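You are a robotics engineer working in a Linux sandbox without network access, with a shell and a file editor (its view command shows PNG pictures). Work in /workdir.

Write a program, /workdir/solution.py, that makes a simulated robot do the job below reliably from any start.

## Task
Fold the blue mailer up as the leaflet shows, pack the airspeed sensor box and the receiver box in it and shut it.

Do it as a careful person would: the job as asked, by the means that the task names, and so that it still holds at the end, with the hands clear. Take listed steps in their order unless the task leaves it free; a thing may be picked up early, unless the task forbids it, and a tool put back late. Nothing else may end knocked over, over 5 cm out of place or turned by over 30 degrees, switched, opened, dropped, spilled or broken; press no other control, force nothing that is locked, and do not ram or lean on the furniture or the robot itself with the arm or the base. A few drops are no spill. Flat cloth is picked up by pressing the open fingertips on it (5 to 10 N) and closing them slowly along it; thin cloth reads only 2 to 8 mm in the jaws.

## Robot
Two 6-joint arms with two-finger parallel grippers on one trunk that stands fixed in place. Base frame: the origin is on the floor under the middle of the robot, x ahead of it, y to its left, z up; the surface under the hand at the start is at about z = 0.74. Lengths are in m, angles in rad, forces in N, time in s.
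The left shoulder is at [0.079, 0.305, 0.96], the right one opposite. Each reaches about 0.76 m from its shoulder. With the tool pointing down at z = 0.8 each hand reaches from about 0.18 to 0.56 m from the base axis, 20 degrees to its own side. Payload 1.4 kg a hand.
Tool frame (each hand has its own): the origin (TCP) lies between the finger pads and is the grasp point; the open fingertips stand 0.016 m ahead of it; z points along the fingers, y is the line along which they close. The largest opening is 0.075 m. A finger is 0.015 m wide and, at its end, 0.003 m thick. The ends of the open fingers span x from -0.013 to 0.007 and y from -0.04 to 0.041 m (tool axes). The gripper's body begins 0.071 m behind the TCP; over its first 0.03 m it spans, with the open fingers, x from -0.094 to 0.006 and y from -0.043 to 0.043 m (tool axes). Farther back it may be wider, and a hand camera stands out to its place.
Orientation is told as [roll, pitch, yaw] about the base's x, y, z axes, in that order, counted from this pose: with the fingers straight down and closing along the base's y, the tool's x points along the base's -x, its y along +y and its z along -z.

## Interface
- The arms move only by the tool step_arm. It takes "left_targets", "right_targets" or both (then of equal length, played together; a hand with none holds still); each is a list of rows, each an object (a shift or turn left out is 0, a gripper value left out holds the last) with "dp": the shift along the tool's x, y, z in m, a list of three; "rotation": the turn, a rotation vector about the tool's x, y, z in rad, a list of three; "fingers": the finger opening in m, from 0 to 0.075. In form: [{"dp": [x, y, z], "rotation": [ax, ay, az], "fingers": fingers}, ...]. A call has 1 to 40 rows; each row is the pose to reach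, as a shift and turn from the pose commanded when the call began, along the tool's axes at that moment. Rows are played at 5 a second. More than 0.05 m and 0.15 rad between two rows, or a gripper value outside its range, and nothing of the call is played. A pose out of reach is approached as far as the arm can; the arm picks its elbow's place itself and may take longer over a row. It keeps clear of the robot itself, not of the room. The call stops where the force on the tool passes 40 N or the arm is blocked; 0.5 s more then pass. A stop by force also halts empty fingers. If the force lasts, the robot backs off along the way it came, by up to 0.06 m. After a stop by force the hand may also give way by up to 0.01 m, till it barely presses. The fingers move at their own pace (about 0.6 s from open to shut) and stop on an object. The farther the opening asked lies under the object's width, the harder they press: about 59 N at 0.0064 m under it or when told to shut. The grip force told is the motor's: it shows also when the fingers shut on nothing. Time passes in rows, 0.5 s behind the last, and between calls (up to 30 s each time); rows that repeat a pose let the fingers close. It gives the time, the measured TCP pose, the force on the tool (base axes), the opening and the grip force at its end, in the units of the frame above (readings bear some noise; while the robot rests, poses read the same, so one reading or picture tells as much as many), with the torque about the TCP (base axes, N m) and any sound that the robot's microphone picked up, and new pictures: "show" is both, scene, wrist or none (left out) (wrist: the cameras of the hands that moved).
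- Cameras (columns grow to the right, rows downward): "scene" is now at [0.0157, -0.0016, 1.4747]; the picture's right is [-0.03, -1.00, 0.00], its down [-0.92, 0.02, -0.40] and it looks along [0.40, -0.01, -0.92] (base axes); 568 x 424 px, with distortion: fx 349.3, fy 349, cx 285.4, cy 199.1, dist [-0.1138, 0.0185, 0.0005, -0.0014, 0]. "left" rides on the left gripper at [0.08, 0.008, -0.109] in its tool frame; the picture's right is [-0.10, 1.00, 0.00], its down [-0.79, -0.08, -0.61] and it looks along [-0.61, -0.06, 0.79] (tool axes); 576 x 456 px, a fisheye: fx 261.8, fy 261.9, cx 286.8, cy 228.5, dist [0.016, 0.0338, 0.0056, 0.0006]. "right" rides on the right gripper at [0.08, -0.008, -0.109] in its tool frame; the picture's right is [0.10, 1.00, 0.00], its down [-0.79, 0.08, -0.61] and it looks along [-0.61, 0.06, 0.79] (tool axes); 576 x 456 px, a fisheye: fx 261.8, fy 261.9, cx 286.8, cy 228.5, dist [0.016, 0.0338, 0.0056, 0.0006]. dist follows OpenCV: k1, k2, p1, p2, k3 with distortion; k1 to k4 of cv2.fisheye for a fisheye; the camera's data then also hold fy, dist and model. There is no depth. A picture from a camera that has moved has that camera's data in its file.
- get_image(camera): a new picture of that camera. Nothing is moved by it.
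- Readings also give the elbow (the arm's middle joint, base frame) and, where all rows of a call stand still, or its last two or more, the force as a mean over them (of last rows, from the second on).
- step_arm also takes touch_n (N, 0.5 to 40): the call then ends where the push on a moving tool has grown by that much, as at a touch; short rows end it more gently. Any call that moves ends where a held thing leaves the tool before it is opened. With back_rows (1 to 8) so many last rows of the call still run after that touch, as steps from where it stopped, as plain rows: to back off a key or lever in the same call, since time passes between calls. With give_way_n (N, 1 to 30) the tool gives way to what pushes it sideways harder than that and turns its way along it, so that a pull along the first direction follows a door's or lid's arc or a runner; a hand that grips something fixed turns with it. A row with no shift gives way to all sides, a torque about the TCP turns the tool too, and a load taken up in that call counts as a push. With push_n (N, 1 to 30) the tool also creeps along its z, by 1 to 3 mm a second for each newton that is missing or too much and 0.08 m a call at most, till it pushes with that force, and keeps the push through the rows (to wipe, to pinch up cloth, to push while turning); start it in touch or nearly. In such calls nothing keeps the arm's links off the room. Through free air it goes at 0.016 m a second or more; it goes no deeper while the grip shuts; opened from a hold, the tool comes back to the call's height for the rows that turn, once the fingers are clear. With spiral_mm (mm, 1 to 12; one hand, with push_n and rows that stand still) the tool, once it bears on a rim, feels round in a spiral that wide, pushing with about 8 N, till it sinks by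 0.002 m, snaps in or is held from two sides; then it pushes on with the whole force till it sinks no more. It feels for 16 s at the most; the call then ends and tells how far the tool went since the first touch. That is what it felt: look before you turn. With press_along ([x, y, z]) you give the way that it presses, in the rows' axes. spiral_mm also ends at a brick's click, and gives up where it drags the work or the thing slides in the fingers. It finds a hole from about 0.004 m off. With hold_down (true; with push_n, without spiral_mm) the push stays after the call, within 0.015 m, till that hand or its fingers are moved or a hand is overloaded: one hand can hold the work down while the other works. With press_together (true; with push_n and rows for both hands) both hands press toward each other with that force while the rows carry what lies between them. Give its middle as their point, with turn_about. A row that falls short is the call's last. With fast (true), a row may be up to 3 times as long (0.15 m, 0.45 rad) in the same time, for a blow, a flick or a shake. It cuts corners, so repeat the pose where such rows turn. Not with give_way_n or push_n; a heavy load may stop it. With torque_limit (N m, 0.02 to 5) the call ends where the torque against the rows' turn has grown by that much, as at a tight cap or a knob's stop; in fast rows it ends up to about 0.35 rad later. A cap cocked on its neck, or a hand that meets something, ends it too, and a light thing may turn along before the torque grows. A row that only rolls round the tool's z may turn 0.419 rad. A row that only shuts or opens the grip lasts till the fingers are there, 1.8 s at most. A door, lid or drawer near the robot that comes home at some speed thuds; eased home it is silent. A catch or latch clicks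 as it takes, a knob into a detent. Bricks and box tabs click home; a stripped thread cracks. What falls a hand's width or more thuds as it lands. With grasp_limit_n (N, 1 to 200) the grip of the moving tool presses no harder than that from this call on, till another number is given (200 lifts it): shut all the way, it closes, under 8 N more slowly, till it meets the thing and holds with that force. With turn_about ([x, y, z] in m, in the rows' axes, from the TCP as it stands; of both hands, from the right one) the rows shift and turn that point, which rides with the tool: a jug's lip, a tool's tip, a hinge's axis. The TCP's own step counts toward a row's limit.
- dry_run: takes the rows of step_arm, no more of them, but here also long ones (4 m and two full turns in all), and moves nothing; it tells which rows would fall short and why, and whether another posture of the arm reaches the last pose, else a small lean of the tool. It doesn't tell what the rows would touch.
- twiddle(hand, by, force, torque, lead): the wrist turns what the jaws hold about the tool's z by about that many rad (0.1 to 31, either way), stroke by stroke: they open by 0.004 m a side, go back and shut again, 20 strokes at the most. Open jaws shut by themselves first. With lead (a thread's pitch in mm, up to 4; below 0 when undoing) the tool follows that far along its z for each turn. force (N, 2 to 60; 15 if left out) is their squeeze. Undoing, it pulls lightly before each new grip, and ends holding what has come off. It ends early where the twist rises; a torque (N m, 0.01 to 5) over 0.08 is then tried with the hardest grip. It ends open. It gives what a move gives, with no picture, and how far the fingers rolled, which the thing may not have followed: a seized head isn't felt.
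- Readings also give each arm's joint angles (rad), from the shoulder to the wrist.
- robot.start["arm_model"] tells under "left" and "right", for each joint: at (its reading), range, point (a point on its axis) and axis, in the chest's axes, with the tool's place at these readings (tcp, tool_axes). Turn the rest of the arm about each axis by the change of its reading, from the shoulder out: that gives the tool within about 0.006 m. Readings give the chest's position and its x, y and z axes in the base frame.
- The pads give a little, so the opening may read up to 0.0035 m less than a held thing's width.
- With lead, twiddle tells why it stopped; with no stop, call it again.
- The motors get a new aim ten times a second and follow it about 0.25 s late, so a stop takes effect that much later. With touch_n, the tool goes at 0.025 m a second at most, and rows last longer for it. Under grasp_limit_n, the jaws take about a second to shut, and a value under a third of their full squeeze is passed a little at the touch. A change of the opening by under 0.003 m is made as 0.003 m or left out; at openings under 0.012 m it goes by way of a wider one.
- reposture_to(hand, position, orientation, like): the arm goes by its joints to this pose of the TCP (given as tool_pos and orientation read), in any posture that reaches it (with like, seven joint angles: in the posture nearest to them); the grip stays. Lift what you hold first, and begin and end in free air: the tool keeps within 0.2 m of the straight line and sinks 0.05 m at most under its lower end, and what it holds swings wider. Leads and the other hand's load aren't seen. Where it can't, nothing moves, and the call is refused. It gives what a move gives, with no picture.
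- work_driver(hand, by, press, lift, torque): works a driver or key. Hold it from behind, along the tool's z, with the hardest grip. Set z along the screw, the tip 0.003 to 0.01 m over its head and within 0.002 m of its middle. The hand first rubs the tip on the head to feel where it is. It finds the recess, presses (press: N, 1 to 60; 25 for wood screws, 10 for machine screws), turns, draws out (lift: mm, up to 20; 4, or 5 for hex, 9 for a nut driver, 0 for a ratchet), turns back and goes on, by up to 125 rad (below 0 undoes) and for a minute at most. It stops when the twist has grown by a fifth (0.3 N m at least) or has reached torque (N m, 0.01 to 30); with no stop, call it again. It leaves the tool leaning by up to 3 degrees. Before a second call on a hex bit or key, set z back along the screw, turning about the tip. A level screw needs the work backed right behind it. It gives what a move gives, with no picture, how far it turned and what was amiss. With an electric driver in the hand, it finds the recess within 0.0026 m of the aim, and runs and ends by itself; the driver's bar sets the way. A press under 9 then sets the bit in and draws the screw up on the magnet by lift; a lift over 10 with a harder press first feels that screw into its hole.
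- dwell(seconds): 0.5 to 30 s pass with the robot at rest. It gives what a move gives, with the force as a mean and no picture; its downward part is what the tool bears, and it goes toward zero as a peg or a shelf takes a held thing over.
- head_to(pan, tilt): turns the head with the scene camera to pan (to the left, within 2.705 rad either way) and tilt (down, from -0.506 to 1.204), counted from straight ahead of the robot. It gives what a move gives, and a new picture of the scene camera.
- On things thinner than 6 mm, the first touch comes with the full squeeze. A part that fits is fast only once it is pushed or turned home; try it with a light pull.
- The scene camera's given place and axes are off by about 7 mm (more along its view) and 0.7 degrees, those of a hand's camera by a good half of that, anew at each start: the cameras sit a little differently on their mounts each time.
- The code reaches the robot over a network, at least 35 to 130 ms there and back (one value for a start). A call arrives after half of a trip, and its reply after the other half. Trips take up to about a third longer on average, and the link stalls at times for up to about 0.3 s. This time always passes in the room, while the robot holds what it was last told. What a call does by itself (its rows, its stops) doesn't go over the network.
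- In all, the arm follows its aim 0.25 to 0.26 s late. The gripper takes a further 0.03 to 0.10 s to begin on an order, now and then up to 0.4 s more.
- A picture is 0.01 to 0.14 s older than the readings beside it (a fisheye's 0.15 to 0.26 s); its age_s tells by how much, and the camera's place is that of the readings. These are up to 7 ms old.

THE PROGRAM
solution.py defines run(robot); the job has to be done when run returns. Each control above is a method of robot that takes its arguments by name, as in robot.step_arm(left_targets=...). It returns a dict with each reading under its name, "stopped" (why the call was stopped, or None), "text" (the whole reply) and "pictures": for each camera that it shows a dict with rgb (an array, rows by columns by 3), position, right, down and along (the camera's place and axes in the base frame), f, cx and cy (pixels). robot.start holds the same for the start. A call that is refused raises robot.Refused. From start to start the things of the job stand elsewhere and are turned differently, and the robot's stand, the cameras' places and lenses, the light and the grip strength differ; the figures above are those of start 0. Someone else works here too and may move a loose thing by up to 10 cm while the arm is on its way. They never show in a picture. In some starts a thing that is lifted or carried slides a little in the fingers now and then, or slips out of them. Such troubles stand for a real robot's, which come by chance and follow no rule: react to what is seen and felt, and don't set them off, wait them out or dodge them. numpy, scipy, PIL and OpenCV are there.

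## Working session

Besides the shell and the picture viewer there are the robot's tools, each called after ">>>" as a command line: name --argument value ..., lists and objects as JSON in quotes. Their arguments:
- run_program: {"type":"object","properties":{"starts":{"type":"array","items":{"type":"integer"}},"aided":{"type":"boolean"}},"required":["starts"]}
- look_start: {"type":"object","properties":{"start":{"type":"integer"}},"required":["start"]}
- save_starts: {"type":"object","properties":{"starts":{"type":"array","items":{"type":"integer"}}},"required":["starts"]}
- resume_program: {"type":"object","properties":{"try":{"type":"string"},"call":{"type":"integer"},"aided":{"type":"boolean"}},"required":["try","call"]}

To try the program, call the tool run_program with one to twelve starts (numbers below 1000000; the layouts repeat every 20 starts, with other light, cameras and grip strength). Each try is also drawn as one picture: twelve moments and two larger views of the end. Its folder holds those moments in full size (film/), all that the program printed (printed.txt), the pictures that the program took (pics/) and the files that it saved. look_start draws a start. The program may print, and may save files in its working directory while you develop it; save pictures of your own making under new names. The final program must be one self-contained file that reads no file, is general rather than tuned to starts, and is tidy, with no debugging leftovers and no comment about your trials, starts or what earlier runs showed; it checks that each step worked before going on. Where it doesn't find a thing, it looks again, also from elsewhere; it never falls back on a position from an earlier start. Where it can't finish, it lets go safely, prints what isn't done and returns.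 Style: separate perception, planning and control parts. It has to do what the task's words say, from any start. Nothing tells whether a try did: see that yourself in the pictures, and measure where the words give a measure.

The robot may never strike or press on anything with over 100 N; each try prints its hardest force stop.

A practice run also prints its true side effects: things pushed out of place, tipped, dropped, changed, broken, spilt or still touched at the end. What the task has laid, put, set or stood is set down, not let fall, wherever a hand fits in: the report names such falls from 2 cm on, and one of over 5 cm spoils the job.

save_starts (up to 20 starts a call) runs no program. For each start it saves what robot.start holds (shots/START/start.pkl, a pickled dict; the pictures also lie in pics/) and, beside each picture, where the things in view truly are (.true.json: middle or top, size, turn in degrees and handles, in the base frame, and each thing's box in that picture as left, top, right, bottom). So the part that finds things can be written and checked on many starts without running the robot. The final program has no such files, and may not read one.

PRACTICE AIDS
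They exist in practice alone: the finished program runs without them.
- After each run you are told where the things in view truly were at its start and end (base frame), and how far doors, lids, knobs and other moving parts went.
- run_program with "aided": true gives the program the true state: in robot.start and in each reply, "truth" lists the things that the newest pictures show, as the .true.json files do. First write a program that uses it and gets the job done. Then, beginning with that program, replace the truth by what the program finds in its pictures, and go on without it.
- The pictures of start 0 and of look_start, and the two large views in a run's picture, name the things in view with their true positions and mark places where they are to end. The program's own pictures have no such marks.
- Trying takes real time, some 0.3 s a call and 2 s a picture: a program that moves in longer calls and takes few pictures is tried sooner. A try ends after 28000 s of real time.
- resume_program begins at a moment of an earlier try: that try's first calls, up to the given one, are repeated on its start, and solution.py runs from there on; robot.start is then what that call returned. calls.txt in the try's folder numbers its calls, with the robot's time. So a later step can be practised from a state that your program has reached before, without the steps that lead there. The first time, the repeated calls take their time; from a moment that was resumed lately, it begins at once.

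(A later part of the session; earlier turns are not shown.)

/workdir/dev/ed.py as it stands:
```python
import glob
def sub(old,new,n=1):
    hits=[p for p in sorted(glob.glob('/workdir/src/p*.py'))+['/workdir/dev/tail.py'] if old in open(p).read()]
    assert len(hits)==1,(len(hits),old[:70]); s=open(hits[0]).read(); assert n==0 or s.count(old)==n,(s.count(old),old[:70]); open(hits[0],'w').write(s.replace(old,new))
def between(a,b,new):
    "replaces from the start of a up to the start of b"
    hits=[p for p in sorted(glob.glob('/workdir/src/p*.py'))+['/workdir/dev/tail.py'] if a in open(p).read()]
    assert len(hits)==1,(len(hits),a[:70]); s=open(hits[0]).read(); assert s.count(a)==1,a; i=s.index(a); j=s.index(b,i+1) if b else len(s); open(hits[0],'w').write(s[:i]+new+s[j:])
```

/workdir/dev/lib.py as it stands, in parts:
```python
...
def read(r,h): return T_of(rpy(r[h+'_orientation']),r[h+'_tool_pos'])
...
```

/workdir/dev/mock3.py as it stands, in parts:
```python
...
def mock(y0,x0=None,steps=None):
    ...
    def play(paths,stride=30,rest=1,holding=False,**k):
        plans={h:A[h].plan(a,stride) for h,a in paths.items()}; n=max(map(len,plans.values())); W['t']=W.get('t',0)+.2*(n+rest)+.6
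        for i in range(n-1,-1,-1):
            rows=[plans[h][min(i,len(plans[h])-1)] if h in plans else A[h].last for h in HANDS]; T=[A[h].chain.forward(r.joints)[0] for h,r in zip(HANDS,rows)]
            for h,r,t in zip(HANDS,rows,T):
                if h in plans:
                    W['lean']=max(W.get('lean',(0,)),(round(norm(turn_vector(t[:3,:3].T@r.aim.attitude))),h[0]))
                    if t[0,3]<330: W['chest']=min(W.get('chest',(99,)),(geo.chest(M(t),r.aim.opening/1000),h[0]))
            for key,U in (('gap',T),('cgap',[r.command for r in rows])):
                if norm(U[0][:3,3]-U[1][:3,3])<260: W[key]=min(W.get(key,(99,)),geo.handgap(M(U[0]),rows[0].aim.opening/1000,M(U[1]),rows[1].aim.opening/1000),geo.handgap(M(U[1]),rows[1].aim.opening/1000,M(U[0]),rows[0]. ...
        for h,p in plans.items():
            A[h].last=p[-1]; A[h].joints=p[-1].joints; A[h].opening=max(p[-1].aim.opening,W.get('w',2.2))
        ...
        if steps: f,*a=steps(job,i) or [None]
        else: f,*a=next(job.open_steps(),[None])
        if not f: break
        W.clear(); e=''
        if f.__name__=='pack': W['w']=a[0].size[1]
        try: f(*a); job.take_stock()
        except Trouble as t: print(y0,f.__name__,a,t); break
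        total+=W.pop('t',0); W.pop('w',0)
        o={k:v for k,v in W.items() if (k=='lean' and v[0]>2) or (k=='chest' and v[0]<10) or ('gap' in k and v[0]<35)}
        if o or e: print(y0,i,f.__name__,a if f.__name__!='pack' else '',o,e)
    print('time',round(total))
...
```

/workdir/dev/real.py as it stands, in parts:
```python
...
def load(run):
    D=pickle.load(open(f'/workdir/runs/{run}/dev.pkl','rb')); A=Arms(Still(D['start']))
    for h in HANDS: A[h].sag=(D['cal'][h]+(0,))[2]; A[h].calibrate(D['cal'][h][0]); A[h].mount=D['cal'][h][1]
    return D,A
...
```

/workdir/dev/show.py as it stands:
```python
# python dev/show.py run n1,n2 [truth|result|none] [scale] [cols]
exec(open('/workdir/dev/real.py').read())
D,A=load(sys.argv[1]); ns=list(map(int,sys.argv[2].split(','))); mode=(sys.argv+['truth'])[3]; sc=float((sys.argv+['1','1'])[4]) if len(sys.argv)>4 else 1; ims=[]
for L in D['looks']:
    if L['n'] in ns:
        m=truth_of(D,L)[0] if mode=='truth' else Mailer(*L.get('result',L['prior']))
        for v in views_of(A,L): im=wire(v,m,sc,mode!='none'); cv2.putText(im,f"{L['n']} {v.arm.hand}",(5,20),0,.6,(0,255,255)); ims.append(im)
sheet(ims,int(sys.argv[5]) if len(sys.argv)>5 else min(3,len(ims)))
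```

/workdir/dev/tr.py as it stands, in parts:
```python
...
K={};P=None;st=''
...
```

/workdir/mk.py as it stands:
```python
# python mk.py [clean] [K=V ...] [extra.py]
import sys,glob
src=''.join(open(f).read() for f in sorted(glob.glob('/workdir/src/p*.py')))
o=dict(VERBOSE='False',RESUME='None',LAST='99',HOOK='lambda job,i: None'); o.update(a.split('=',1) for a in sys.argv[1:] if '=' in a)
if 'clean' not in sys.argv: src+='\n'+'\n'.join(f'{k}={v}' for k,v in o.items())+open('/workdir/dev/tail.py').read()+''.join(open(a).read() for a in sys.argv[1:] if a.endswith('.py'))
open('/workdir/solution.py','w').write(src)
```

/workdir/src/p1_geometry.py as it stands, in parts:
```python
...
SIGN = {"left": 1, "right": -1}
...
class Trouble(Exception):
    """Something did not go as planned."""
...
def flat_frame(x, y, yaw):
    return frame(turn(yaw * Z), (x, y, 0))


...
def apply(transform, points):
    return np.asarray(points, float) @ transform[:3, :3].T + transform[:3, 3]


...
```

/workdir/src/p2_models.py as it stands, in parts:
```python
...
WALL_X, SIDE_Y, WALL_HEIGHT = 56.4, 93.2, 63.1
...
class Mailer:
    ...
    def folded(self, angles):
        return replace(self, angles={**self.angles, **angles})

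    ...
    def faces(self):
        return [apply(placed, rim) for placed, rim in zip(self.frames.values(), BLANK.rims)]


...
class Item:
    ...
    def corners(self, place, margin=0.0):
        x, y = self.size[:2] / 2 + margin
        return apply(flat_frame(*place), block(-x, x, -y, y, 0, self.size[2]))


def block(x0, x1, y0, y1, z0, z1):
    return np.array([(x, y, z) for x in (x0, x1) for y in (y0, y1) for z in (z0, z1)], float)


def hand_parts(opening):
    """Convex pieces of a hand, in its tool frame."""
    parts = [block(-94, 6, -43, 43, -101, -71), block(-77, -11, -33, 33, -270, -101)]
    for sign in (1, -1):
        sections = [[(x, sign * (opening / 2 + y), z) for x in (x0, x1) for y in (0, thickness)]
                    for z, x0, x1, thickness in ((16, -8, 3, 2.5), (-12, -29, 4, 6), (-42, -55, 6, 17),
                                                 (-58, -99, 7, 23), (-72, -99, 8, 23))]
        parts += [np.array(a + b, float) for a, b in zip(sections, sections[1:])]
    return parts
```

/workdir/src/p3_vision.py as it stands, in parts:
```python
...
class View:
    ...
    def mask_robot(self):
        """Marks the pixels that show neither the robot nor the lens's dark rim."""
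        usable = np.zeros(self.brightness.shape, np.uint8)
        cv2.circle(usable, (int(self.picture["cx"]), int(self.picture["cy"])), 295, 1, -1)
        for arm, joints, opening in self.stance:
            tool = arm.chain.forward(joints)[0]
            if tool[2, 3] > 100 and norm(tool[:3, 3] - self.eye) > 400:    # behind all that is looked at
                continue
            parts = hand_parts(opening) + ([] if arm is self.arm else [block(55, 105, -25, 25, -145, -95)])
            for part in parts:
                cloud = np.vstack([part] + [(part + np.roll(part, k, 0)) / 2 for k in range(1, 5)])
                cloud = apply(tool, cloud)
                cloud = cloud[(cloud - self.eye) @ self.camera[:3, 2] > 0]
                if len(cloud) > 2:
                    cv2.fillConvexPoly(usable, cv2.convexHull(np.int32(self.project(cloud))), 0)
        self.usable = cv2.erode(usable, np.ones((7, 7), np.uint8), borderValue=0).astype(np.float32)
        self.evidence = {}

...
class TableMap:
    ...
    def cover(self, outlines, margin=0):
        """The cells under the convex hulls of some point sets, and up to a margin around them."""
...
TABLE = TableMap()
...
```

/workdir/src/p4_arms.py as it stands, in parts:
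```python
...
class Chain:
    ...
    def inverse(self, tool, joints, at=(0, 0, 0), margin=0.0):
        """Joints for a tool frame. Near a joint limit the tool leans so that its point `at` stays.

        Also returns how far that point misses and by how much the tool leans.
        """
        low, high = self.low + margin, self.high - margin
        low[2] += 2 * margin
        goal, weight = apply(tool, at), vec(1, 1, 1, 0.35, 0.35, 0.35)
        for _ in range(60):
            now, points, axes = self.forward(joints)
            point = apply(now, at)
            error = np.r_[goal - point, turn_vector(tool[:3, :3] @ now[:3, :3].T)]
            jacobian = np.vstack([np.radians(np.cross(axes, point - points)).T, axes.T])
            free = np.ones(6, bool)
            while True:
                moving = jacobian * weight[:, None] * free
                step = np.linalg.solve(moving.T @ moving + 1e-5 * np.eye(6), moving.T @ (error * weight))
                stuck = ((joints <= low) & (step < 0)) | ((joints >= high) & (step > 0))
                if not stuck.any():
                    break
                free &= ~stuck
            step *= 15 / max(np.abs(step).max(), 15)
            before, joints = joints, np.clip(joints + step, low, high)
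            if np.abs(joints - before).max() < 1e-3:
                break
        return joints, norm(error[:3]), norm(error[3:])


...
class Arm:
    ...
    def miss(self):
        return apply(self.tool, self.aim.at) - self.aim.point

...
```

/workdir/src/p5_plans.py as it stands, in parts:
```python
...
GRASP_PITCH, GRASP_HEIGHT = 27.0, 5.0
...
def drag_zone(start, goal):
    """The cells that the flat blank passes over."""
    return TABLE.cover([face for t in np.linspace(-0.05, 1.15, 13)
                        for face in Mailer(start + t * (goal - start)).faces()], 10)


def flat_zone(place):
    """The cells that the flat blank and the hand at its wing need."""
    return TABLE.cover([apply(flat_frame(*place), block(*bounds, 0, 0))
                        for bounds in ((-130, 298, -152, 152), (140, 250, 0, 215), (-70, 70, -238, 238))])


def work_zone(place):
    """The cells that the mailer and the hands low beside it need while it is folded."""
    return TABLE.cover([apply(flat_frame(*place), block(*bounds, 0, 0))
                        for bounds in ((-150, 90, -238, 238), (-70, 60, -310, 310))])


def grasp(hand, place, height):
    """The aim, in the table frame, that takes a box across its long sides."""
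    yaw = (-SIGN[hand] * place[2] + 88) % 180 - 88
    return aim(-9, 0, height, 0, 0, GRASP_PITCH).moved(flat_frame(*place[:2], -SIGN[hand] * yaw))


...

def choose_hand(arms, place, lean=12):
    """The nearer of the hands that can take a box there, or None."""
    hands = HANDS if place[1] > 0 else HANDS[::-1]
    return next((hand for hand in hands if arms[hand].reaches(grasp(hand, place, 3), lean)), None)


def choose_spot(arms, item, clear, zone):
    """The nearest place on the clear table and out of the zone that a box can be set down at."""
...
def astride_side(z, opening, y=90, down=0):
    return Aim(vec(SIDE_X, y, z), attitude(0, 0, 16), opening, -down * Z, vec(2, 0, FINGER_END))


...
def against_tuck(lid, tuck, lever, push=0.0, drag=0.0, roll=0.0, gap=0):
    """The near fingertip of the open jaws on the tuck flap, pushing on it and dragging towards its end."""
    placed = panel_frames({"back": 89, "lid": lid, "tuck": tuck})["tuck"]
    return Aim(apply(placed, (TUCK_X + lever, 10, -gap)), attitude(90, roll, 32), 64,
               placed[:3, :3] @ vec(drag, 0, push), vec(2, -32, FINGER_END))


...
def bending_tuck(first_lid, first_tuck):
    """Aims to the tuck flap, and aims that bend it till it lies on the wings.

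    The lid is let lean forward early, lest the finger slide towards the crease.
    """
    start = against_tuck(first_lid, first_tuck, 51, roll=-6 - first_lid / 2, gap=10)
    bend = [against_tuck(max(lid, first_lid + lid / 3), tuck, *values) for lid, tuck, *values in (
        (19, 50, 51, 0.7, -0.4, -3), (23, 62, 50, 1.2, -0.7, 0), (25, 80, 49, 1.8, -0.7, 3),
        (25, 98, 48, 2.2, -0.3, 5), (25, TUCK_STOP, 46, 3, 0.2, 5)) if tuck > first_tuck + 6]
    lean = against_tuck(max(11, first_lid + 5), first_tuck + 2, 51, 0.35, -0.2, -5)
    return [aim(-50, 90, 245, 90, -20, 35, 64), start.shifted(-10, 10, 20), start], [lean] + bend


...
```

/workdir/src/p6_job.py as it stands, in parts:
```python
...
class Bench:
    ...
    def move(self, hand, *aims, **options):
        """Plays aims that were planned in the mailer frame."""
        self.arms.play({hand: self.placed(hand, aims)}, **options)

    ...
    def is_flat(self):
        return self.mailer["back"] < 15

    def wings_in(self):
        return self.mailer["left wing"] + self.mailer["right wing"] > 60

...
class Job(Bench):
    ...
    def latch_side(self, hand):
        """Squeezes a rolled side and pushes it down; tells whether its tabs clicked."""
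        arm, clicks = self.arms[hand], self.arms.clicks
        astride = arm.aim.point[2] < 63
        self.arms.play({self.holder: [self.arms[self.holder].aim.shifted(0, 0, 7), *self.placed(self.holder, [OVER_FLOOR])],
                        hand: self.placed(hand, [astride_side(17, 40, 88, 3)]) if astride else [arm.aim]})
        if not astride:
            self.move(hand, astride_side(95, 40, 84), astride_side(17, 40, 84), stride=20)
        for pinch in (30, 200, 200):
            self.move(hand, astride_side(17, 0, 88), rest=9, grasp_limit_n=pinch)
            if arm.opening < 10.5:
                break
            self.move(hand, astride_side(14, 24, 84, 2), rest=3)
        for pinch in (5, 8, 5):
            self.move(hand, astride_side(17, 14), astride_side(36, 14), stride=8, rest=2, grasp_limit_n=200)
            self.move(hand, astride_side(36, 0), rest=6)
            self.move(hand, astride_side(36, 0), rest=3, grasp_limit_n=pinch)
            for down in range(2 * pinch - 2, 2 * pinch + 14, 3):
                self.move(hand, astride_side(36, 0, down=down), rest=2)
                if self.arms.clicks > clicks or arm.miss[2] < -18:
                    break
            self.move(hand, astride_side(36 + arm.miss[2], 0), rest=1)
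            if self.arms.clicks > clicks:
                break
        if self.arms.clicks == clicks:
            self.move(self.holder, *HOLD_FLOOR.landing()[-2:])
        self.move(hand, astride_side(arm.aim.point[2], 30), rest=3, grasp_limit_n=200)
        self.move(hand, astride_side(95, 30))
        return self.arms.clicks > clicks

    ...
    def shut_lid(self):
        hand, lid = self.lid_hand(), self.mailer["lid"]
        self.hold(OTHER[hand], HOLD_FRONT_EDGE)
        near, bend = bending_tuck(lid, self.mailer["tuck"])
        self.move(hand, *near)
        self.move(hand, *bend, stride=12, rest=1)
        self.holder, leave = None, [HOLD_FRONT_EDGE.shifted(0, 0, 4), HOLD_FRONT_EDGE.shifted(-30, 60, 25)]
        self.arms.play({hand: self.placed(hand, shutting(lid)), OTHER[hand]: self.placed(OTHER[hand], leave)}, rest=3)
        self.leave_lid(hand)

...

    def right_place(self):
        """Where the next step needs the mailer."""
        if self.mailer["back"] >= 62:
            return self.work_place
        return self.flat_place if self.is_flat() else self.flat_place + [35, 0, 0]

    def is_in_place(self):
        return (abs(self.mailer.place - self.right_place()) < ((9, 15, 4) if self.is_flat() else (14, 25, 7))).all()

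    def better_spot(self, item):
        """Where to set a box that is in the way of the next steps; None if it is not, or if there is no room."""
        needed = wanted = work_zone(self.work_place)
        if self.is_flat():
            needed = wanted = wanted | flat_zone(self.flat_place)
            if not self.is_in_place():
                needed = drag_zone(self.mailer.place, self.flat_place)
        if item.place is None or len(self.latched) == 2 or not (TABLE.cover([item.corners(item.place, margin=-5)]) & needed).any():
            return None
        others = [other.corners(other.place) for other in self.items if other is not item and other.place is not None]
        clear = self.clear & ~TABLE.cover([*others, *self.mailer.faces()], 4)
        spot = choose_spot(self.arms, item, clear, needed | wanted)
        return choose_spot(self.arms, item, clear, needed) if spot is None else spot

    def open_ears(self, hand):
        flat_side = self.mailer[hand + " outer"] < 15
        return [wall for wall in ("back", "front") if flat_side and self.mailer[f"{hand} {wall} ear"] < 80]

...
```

```bash
cd /workdir; cat > tmp/t7.py <<'EOF'
import sys,glob,pickle,numpy as np
for r in [f for p in sys.argv[1].split(',') for f in sorted(glob.glob(f'/workdir/runs/{p}*/dev.pkl'))]:
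    D=pickle.load(open(r,'rb')); s=''; K={}; box=''
    for t in D['trace']:
        K.update(t['ang'])
        if t['step']=='fold_tuck' and t['place'] is not None and len(t['items'])==2:
            c,n=np.cos(np.radians(t['place'][2])),np.sin(np.radians(t['place'][2])); R=np.array([[c,n],[-n,c]])
            box=' '.join(f"{(R@((D['G']@np.r_[1000*np.array(i['centre'][:2]),0,1])[:2]-t['place'][:2])).round().astype(int).tolist()}{(i['yaw']-t['place'][2]+90)%180-90:+.0f}" for i in t['items'].values())
        if t['step']=='shut_lid':
            e=f" {K.get('lid',0):.0f}/{K.get('tuck',0):.0f}"
            if not s.endswith(e): s+=e
    if s: print(r.split('/')[-2],box,'|',s)
EOF
python tmp/t7.py 105,106; python dev/tr.py 106_start34 407 425 | cut -c1-170;  python dev/tr.py 106_start35 430 440 | cut -c1-170
```

```text
105_start21 [-3, 27]-1 [-3, -29]+1 |  1/39 22/115 91/88
105_start22 [0, 30]-1 [-1, -30]+1 |  5/38 4/38 24/116 91/88
105_start24 [-3, 30]-2 [1, -28]-0 |  1/40 23/115 91/88
106_start28 [-1, 31]-0 [0, -30]+1 |  1/41 21/115 91/88
106_start30 [-3, 31]-0 [-1, -29]+1 |  1/40 24/115 91/88
106_start31 [-5, 31]-1 [0, -29]+1 |  1/39 22/116 91/88
106_start32 [-1, 29]-1 [2, -30]+1 |  1/43 22/116 91/88
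106_start33 [-5, 30]-0 [0, -29]+1 |  1/40 22/115 91/88
106_start34 [-1, 30]-0 [-2, -30]+1 |  4/38 3/47 5/58 12/68 8/60 9/49 9/48 10/48 25/116 91/88
106_start35 [-3, 31]+1 [-3, -30]+1 |  1/40 21/116 91/88
106_start37 [-3, 29]-1 [-1, -32]-0 |  1/44 24/116 91/88
106_start38 [-3, 29]-1 [-1, -31]+2 |  2/42 20/116 91/88
-- shut_lid
408 t885 r[315 -34 174] m[-1 -1 -2] w0 |   
409 t886 r[360 -33 164] m[1 -1 -1] w0 |   
411 t888 r[361 -32 89] m[1 0 1] w0 |   
412 t890 r[361 -32 66] m[-4 -2 -4] f[1 0 -12] w0 |   F=91
413 t894 l[428 24 214] m[-1 2 4] w65 |   T=47 L=3
414 t897 l[399 24 130] m[12 4 -3] f[2 0 -2] F[0 -1 -1] w65 | (419 12 1.7)  L=5 T=58
415 t903 l[407 24 67] m[47 -7 46] f[0 0 -6] F[-3 -2 -13] w64 g31 r[333 -93 89] m[-2 -2 -1] w0 | (414 8 3.4)  L=12 T=68
416 t905 l[454 17 113] m[2 1 -1] w75 | (412 7 3.7)  L=8 T=60 B=90 F=89
417 t906 l[460 41 150] m[-0 -0 -2] w75 |   T=49 L=9 F=90
418 t907 l[466 65 188] m[-0 -1 -2] w75 | (412 9 2.3)  T=48
419 t908 l[466 65 188] m[-0 -1 -2] w75 |   
420 t910 r[331 -95 89] m[-2 -2 -1] w0 |   
421 t911 r[319 -129 115] m[-1 -2 -3] w0 |   
422 t912 r[307 -163 142] m[-0 -1 -1] w0 |   
423 t913 r[307 -163 142] m[-0 -1 -1] w0 |   
424 t916 l[343 177 140] m[-0 1 -1] w75 r[350 -153 140] m[-1 -1 -2] w75 |   B=89
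425 t919 l[465 205 142] m[-1 0 0] w75 r[473 -175 142] m[-0 -2 -1] w75 |   L=10 B=90
-- shut_lid
430 t933 r[369 -30 89] m[-1 -0 -2] w0 |   
431 t935 r[369 -30 66] m[-2 -1 -3] f[1 0 -12] w0 |   F=91
432 t939 l[446 29 219] m[0 -1 -0] w65 |   
433 t943 l[405 27 130] m[3 -0 6] f[2 0 -2] w65 |   T=116 L=21
434 t948 l[413 28 67] m[7 -2 -1] f[0 0 -6] w60 r[342 -91 89] m[-1 0 -2] w0 | (430 16 2.9)  L=91 T=88 F=89
435 t950 l[414 28 127] m[0 -0 0] w60 |   
436 t953 l[344 179 140] m[0 -0 -1] w72 r[362 -150 140] m[-1 0 -1] w75 |   
437 t956 l[464 211 142] m[0 -1 -0] w72 r[485 -169 142] m[-1 0 -2] w75 |   
440 t959 l[344 179 140] m[-0 0 -2] w72 r[362 -150 140] m[-0 0 -2] w75 |   
```

```bash
cd /workdir; cat > tmp/t8.py <<'EOF'
import sys,glob,pickle,numpy as np
for r in [f for p in sys.argv[1].split(',') for f in sorted(glob.glob(f'/workdir/runs/{p}*/dev.pkl'))]:
    D=pickle.load(open(r,'rb')); K={}; s=''; prev=None
    for t in D['trace']:
        if t['step']=='shut_lid':
            for h,v in t['hands'].items():
                if v[3]>62 and v[3]<67 and 200<v[0][2]<240 and len(t['hands'])==1:
                    L=[L for L in D['looks'] if 'result' in L and L['n']<t['n']][-1]; a=L['result'][1]; e=L['result'][0]-P
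                    s+=f" est {a['lid']:.0f}/{a['tuck']:.0f} true {K['lid']:.0f}/{K['tuck']:.0f} dx{e[0]:.0f} drift{(t['place']-P)[0]:.0f} near m{v[1].round().astype(int).tolist()} {t['ang'].get('lid',0):.0f}/{t['ang'].get('tuck',0):.0f}"; prev=t['n']
                elif prev and t['n']==prev+1: s+=f" bent m{v[1].round().astype(int).tolist()} {t['ang'].get('lid',0):.0f}/{t['ang'].get('tuck',0):.0f} ;"; prev=None
        K.update(t['ang']); P=t['place'] if t['place'] is not None else None
    if s: print(r.split('/')[-2],s)
EOF
python tmp/t8.py 105,106; python dev/show.py 106_start34 407 result 1 2
```

```text
105_start21  est 4/39 true 1/39 dx-0 drift0 near m[0, 0, 0] 1/39 bent m[1, -1, 8] 22/115 ;
105_start22  est 8/36 true 4/38 dx-0 drift0 near m[0, 1, -1] 4/38 bent m[0, 1, 6] 24/116 ;
105_start24  est 4/40 true 1/40 dx0 drift0 near m[0, 1, 0] 1/40 bent m[0, 2, 7] 23/115 ;
106_start28  est 4/42 true 1/41 dx-0 drift0 near m[0, 1, 1] 1/41 bent m[3, 1, 8] 21/115 ;
106_start30  est 4/39 true 1/40 dx-0 drift0 near m[1, 0, 0] 1/40 bent m[1, -2, 6] 24/115 ;
106_start31  est 4/38 true 1/39 dx-1 drift0 near m[-3, 1, -1] 1/39 bent m[1, 0, 6] 22/116 ;
106_start32  est 4/44 true 1/43 dx1 drift0 near m[3, 2, 6] 1/43 bent m[2, 1, 7] 22/116 ;
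106_start33  est 4/43 true 1/40 dx1 drift0 near m[0, -2, 1] 1/40 bent m[2, -1, 6] 22/115 ;
106_start34  est 8/45 true 4/38 dx-1 drift0 near m[-1, 2, 4] 3/47 bent m[12, 4, -3] 5/58 ; est 12/49 true 10/48 dx-1 drift0 near m[0, 1, -1] 10/48 bent m[0, 0, 3] 25/116 ;
106_start35  est 5/40 true 1/40 dx0 drift0 near m[0, -1, 0] 1/40 bent m[3, 0, 6] 21/116 ;
106_start37  est 3/45 true 1/44 dx1 drift0 near m[3, 2, 2] 1/44 bent m[0, 0, 5] 24/116 ;
106_start38  est 4/44 true 2/42 dx2 drift0 near m[0, -1, 0] 2/42 bent m[3, 0, 5] 20/116 ;
```

View /workdir/tmp/a.png

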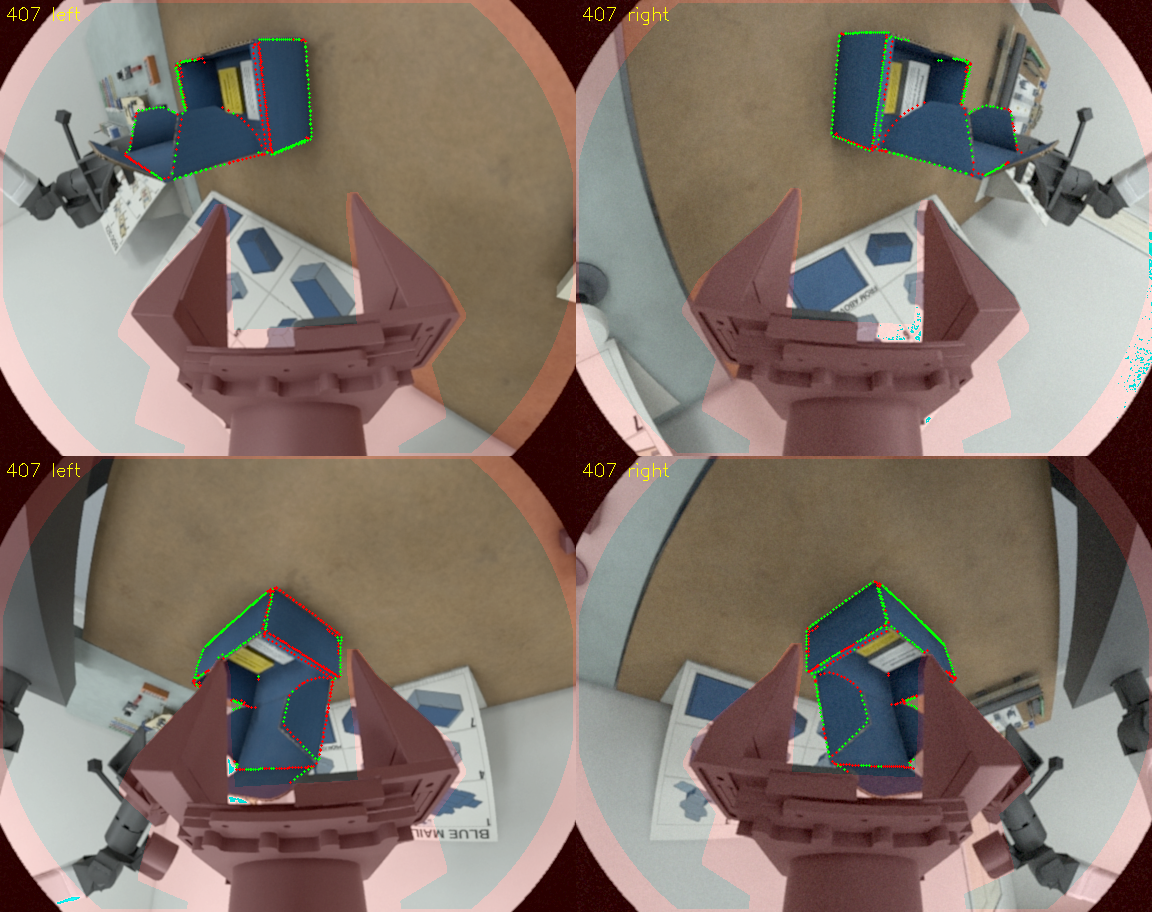

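```bash
cd /workdir; cat tmp/lam.py; for s in 28 31 33 35 38; do python tmp/lam.py 106_start$s | cut -c1-160; done; sed -i "s/                    if t\[0,3\]<330:/                    W['elbow']=min(W.get('elbow',(180,)),(round(r.joints[2]),h[0]))\n                    if t[0,3]<330:/; s/if (k=='lean' and v\[0\]>2) or/if (k=='lean' and v[0]>3) or (k=='elbow' and v[0]<50) or/" dev/mock3.py; python dev/mock3.py -100,0,66 422
```

```text
# near fingertip in the tuck's frame
exec(open('/workdir/dev/real.py').read()); np.set_printoptions(precision=1)
D=pickle.load(open(f'/workdir/runs/{sys.argv[1]}/dev.pkl','rb')); K={}; P=None; h=(sys.argv+['left'])[2]
for t in D['trace']:
    K.update(t['ang']); P=t['place'] if t['place'] is not None else P
    if h in t['hands'] and t['step']=='shut_lid' and P is not None:
        v=t['hands'][h]; f=Mailer(P,K).frames; s=SIGN[h]
        n=apply(v[6],(2,-s*v[3]/2,16)); fa=apply(v[6],(2,s*v[3]/2,16)); a=apply(inv(f['tuck']),n); b=apply(inv(f['lid']),fa)
        print(t['n'],f"t{t['time']:.1f} x{P[0]:.0f} L={K['lid']:.0f} T={K['tuck']:.0f}{'' if 'tuck' in t['ang'] else '?'} near {a[0]-TUCK_X:.0f}/{-a[2]:.0f} far {TUCK_X-b[0]:.0f}/{-b[2]:.0f} w{v[3]:.0f} g{v[4]:.0f} m",v[1][::2],'F',v[5][::2])
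420 t897.9 x409 L=1 T=41 near 53/9 far -53/34 w63 g0 m [-0.4  1.4] F [ 0.1 -0.4]
421 t901.4 x409 L=21 T=115 near 41/1 far 43/17 w63 g1 m [2.6 7.8] F [ 2.  -4.2]
422 t907.1 x413 L=91 T=88 near -16/9 far 49/4 w60 g0 m [7.6 0.5] F [-1.1 -5.5]
423 t908.6 x413 L=91 T=88 near -78/14 far 45/65 w60 g0 m [0.6 1. ] F [-0.  -0.3]
424 t911.8 x413 L=91 T=88? near -89/42 far 9/74 w73 g0 m [-0.5  0.6] F [ 0.2 -0.4]
425 t914.8 x413 L=91 T=88? near -108/-105 far 104/52 w73 g0 m [-1.1  0.8] F [ 0.3 -0.3]
428 t917.9 x413 L=91 T=88? near -89/41 far 10/74 w73 g0 m [0.3 0.9] F [ 0.  -0.4]
426 t949.0 x423 L=1 T=39 near 105/-120 far -7/-160 w0 g46 m [-0.6  0.7] F [ 0.1 -0. ]
427 t950.7 x423 L=1 T=39 near 67/-92 far 5/-114 w0 g46 m [0.1 0.7] F [-0.1  0.2]
429 t952.2 x423 L=1 T=39 near 11/-139 far 78/-115 w0 g45 m [0.7 1.8] F [ 0.  -0.3]
430 t954.8 x423 L=1 T=39? near -9/-162 far 108/-121 w0 g45 m [-3.2 -5.1] F [  1.7 -10.8]
433 t967.8 x431 L=91 T=88 near -29/42 far -42/29 w0 g45 m [ 1.3 -1.1] F [-0.4  0.7]
435 t972.7 x432 L=91 T=88? near -88/49 far 4/73 w75 g0 m [1.6 2. ] F [-0.1 -0.6]
436 t975.9 x432 L=91 T=88? near -109/-98 far 98/52 w75 g0 m [1.1 1.4] F [-0.2 -0.3]
439 t979.2 x431 L=91 T=88? near -87/50 far 2/72 w75 g0 m [0.2 1. ] F [ 0.1 -0.4]
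404 t880.9 x413 L=1 T=40 near 106/-117 far -7/-158 w0 g46 m [-1.1  0.4] F [ 0.4 -0.5]
405 t882.5 x413 L=1 T=40 near 68/-89 far 5/-112 w0 g46 m [0.2 0.9] F [ 0.2 -0.4]
407 t883.9 x413 L=1 T=40 near 10/-140 far 82/-114 w0 g45 m [ 0.6 -1.6] F [-0.1  0.1]
408 t886.5 x413 L=1 T=40? near -6/-161 far 107/-120 w0 g46 m [-4.2 -4.1] F [  2.  -11.3]
412 t900.6 x425 L=91 T=88 near -30/44 far -45/30 w0 g46 m [-0.9  0.5] F [ 0.4 -0.7]
414 t905.4 x425 L=91 T=88? near -86/52 far 2/71 w75 g0 m [-1.1 -0.5] F [0.1 0.1]
417 t909.9 x425 L=91 T=88? near -109/-98 far 98/51 w75 g0 m [-0.   0.9] F [ 0.1 -0.3]
420 t913.1 x426 L=91 T=88? near -86/50 far 3/71 w75 g0 m [ 0.2 -0.5] F [-0.1  0.2]
432 t939.0 x423 L=1 T=40 near 51/8 far -52/38 w65 g0 m [ 0.4 -0. ] F [-0.1  0.1]
433 t942.6 x423 L=21 T=116 near 41/-0 far 46/19 w65 g1 m [2.9 5.7] F [ 1.9 -3.5]
434 t948.2 x430 L=91 T=88 near -15/12 far 46/3 w60 g0 m [ 7.3 -1.4] F [-1.2 -4.7]
435 t949.8 x430 L=91 T=88 near -77/17 far 42/64 w60 g0 m [0.2 0.2] F [-0.  0.]
436 t953.0 x430 L=91 T=88? near -85/47 far 3/71 w72 g0 m [ 0.1 -1.1] F [-0.2  0.5]
437 t956.0 x430 L=91 T=88? near -107/-99 far 99/51 w72 g0 m [ 0.3 -0.1] F [-0.1  0.1]
440 t959.2 x430 L=91 T=88? near -84/48 far 3/70 w72 g0 m [-0.2 -1.8] F [-0.2  0.8]
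395 t861.4 x411 L=2 T=42 near 108/-116 far -4/-159 w0 g42 m [-0.2  0.3] F [ 0.1 -0.2]
396 t863.0 x412 L=2 T=42 near 69/-90 far 7/-113 w0 g42 m [0.6 0.4] F [-0.1  0.1]
398 t864.3 x412 L=2 T=42 near 15/-140 far 82/-115 w0 g41 m [-0.5 -0.6] F [0.1 0.1]
399 t866.9 x412 L=2 T=42? near -2/-161 far 108/-119 w0 g41 m [-3.3 -3.9] F [  1.8 -10.9]
402 t879.7 x419 L=91 T=88 near -30/39 far -39/30 w0 g42 m [-0.3  0. ] F [-0.1  0.3]
404 t884.4 x419 L=91 T=88? near -88/42 far 11/72 w75 g0 m [ 0.5 -0.7] F [-0.2  0.5]
405 t887.4 x419 L=91 T=88? near -108/-104 far 104/51 w75 g0 m [0.4 0.4] F [-0.1 -0.1]
408 t890.6 x419 L=91 T=88 near -85/44 far 9/70 w75 g0 m [-0.4 -1.5] F [-0.1  0.5]
-100.0 0 pry_wing [] {'elbow': (49, 'l'), 'gap': (22, 'root-', 'root-'), 'cgap': (32, 'body', 'fin-')} 
-100.0 1 fold_back_wall [] {'lean': (4, 'r')} 
-100.0 2 fold_front_wall [] {'lean': (4, 'r'), 'gap': (18, 'fin-', 'root-')} 
-100.0 3 fold_ears ['right'] {'lean': (4, 'r')} 
-100.0 4 fold_ears ['left'] {'lean': (4, 'r')} 
-100.0 5 straighten_walls ['left'] {'lean': (4, 'r')} 
-100.0 6 fold_side ['left'] {'lean': (4, 'r'), 'gap': (19, 'body', 'root+'), 'cgap': (27, 'body', 'root-')} 
-100.0 7 fold_side ['right'] {'lean': (4, 'r'), 'gap': (19, 'body', 'root-'), 'cgap': (27, 'body', 'root+')} 
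-100.0 8 fold_wing ['left'] {'lean': (4, 'r'), 'gap': (17, 'tip+', 'body')} 
-100.0 9 fold_wing ['right'] {'lean': (4, 'r'), 'elbow': (46, 'r'), 'gap': (17, 'tip-', 'body')} 
-100.0 10 pack  {'lean': (4, 'r'), 'elbow': (47, 'l')} 
-100.0 11 pack  {'lean': (4, 'r')} 
-100.0 12 fold_tuck [] {'lean': (9, 'r')} 
-100.0 13 shut_lid [] {'lean': (4, 'r')} 
time 891
0.0 0 pry_wing [] {'gap': (22, 'root-', 'root-')} 
0.0 2 fold_front_wall [] {'gap': (18, 'fin-', 'root-')} 
0.0 6 fold_side ['left'] {'gap': (19, 'body', 'root+'), 'cgap': (27, 'body', 'root-')} 
0.0 7 fold_side ['right'] {'gap': (19, 'body', 'root-'), 'cgap': (27, 'body', 'root+')} 
0.0 8 fold_wing ['left'] {'gap': (17, 'tip+', 'body')} 
0.0 9 fold_wing ['right'] {'gap': (17, 'tip-', 'body')} 
0.0 12 fold_tuck [] {'lean': (8, 'l')} 
0.0 13 shut_lid [] {'elbow': (40, 'l')} 
time 891
66.0 0 pry_wing [] {'gap': (22, 'root-', 'root-')} 
66.0 1 fold_back_wall [] {'lean': (7, 'l')} 
66.0 2 fold_front_wall [] {'gap': (18, 'fin-', 'root-'), 'cgap': (33, 'tip+', 'root-')} 
66.0 5 straighten_walls ['left'] {'elbow': (39, 'l')} 
66.0 6 fold_side ['left'] {'gap': (19, 'body', 'root+'), 'cgap': (27, 'body', 'root-')} 
66.0 7 fold_side ['right'] {'gap': (19, 'body', 'root-'), 'cgap': (27, 'body', 'root+')} 
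66.0 8 fold_wing ['left'] {'gap': (17, 'tip+', 'body')} 
66.0 9 fold_wing ['right'] {'gap': (17, 'tip-', 'body')} 
66.0 12 fold_tuck [] {'lean': (9, 'l')} 
time 891
```

```bash
cd /workdir; cat > tmp/e1.py <<'EOF'
import sys; sys.path.insert(0,'/workdir/dev')
from ed import *
sub('''            for down in range(2 * pinch - 2, 2 * pinch + 14, 3):
                self.move(hand, astride_side(36, 0, down=down), rest=2)
                if self.arms.clicks > clicks or arm.miss[2] < -18:
                    break
            self.move(hand, astride_side(36 + arm.miss[2], 0), rest=1)
''','''            height = 36
            for down in range(2 * pinch - 2, 2 * pinch + 14, 3):
                self.move(hand, astride_side(height, 0, down=down), rest=2)
                height += arm.miss[2]
                if self.arms.clicks > clicks or height < 9:
                    break
            self.move(hand, astride_side(max(height, 9), 0), rest=1)
''')
sub('for pinch in (5, 8, 5):','for pinch in (5, 8, 6, 10):')
sub('        low[2] += 2 * margin\n','        low[2] += 4 * max(margin, 0)    # a nearly straight elbow is erratic\n')
sub('[block(55, 105, -25, 25, -145, -95)]','[CAMERA_BODY]')
sub('''def hand_parts(opening):''','''CAMERA_BODY = block(55, 105, -25, 25, -145, -95)


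def hand_parts(opening):''')
sub('''def grasp(hand, place, height):''','''def fetch_zone(place):
    """The cells where the hand that fetches a box would have little room beside the folded mailer."""
    return TABLE.cover([apply(flat_frame(*place), block(-300, 400, -205, 205, 0, 0))])


def grasp(hand, place, height):''')
sub('''def choose_hand(''','''def room_to_grasp(hand, item, place):
    """How far the hand that takes a box stays from the side of a folded mailer at that place."""
    jaws = grasp(hand, item.place, GRASP_HEIGHT)
    x, y, _ = apply(inv(flat_frame(*place)) @ jaws.tool, np.vstack([*hand_parts(75), CAMERA_BODY])).T
    return min(SIGN[hand] * y[x > -WALL_X - 20], default=np.inf) - SIDE_Y


def choose_hand(''')
between('''    def right_place(self):''','''    def is_in_place''','''    def right_place(self):
        """Where the next step needs the mailer."""
        if self.mailer["back"] < 62:
            return self.flat_place if self.is_flat() else self.flat_place + [35, 0, 0]
        item = next((item for item in self.items if not item.packed), None)
        if item and item.place is not None and self.wings_in() and (hand := choose_hand(self.arms, item.place)):
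            room = room_to_grasp(hand, item, self.work_place)
            if min(room, room_to_grasp(hand, item, self.mailer.place)) < 0:
                return self.work_place - np.clip(35 - room, 0, 110) * SIGN[hand] * Y
        return self.work_place

''')
between('''    def better_spot(self, item):''','''    def open_ears''','''    def is_handy(self, item):
        """Whether a box can be fetched with room to spare once the mailer is folded."""
        hand = choose_hand(self.arms, item.place, lean=3)
        return hand and room_to_grasp(hand, item, self.work_place) > 60

    def better_spot(self, item):
        """Where to set a box that is in the way or not handy; None if it may stay, or if there is no room."""
        if item.place is None or len(self.latched) == 2:
            return None
        needed = wanted = work_zone(self.work_place)
        if self.is_flat():
            needed = wanted = wanted | flat_zone(self.flat_place)
            if not self.is_in_place():
                needed = drag_zone(self.mailer.place, self.flat_place)
        zones = [needed | wanted | fetch_zone(self.work_place)]
        if (TABLE.cover([item.corners(item.place, margin=-5)]) & needed).any():
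            zones += [needed | wanted, needed]
        elif not (self.is_flat() and self.is_in_place()) or self.is_handy(item):
            return None
        others = [other.corners(other.place) for other in self.items if other is not item and other.place is not None]
        clear = self.clear & ~TABLE.cover([*others, *self.mailer.faces()], 4)
        spots = (choose_spot(self.arms, item, clear, zone) for zone in zones)
        return next((spot for spot in spots if spot is not None), None)

''')
sub('''        self.move(hand, *bend, stride=12, rest=1)
''','''        self.move(hand, *bend, stride=12, rest=1)
        if self.arms[hand].miss @ (X - Z) > 6:
            raise Trouble("the finger has slipped off the tuck flap")
''')
sub('start = against_tuck(first_lid, first_tuck, 51,','start = against_tuck(first_lid, first_tuck, 50,')
sub('(19, 50, 51, 0.7, -0.4, -3)','(19, 50, 50, 0.7, -0.4, -3)')
sub('first_tuck + 2, 51, 0.35','first_tuck + 2, 50, 0.35')
EOF
python tmp/e1.py; cat > tmp/t9.py <<'EOF'
exec(open('/workdir/dev/real.py').read())
seen={}
for f in sorted(glob.glob('/workdir/runs/10[56]*/dev.pkl')):
    D=pickle.load(open(f,'rb')); T={}
    for L in D['looks']: T={**L['truth'],**T}
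    s=int(f.split('start')[1].split('/')[0])%20
    if not seen:
        for k,t in T.items():
            if not k.startswith('blue'): print(k,t.get('centre'),t.get('size'),t.get('foot_top_z'),t.get('yaw'))
    seen[s]=1
EOF
python tmp/t9.py
```

```text
airspeed sensor box [0.513, 0.283, 0.749] [0.076, 0.048, 0.019] [0.74, 0.759] 126.0
receiver box [0.457, -0.19, 0.749] [0.064, 0.042, 0.018] [0.74, 0.758] 178.0
autopilot [0.462, -0.365, 0.748] [0.036, 0.05, 0.017] [0.74, 0.757] -180.0
battery pack [0.357, -0.365, 0.75] [0.034, 0.07, 0.02] [0.74, 0.76] -86.0
trailing edge strip [0.367, 0.412, 0.76] [0.306, 0.038, 0.013] [0.754, 0.767] 0.0
satellite antenna [0.552, -0.365, 0.773] [0.042, 0.042, 0.058] [0.744, 0.802] -90.0
antenna holder [0.552, -0.365, 0.75] [0.048, 0.048, 0.02] [0.74, 0.76] -90.0
```

```bash
cd /workdir && python mk.py && wc -l solution.py src/*.py && timeout 550 python dev/mock3.py -100,0,66 2>&1 | tail -80
```

```text
  2169 solution.py
    98 src/p1_geometry.py
   174 src/p2_models.py
   391 src/p3_vision.py
   320 src/p4_arms.py
   376 src/p5_plans.py
   706 src/p6_job.py
  4234 total
-100.0 0 pry_wing [] {'elbow': (49, 'l'), 'gap': (22, 'root-', 'root-'), 'cgap': (32, 'body', 'fin-')} 
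-100.0 2 fold_front_wall [] {'gap': (18, 'fin-', 'root-')} 
-100.0 6 fold_side ['left'] {'gap': (19, 'body', 'root+'), 'cgap': (27, 'body', 'root-')} 
-100.0 7 fold_side ['right'] {'gap': (19, 'body', 'root-'), 'cgap': (27, 'body', 'root+')} 
-100.0 8 fold_wing ['left'] {'gap': (17, 'tip+', 'body')} 
-100.0 9 fold_wing ['right'] {'gap': (17, 'tip-', 'body')} 
-100.0 12 fold_tuck [] {'lean': (9, 'r')} 
time 928
0.0 0 pry_wing [] {'gap': (22, 'root-', 'root-')} 
0.0 2 fold_front_wall [] {'gap': (18, 'fin-', 'root-')} 
0.0 6 fold_side ['left'] {'gap': (19, 'body', 'root+'), 'cgap': (27, 'body', 'root-')} 
0.0 7 fold_side ['right'] {'gap': (19, 'body', 'root-'), 'cgap': (27, 'body', 'root+')} 
0.0 8 fold_wing ['left'] {'gap': (17, 'tip+', 'body')} 
0.0 9 fold_wing ['right'] {'gap': (17, 'tip-', 'body')} 
0.0 12 fold_tuck [] {'lean': (9, 'l')} 
0.0 13 shut_lid [] {'elbow': (49, 'l')} 
time 928
66.0 0 pry_wing [] {'gap': (22, 'root-', 'root-')} 
66.0 1 fold_back_wall [] {'lean': (7, 'l')} 
66.0 2 fold_front_wall [] {'gap': (18, 'fin-', 'root-'), 'cgap': (33, 'tip+', 'root-')} 
66.0 5 straighten_walls ['left'] {'elbow': (49, 'l')} 
66.0 6 fold_side ['left'] {'gap': (19, 'body', 'root+'), 'cgap': (27, 'body', 'root-')} 
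66.0 7 fold_side ['right'] {'gap': (19, 'body', 'root-'), 'cgap': (27, 'body', 'root+')} 
66.0 8 fold_wing ['left'] {'gap': (17, 'tip+', 'body')} 
66.0 9 fold_wing ['right'] {'gap': (17, 'tip-', 'body')} 
66.0 12 fold_tuck [] {'lean': (10, 'l')} 
time 928
```

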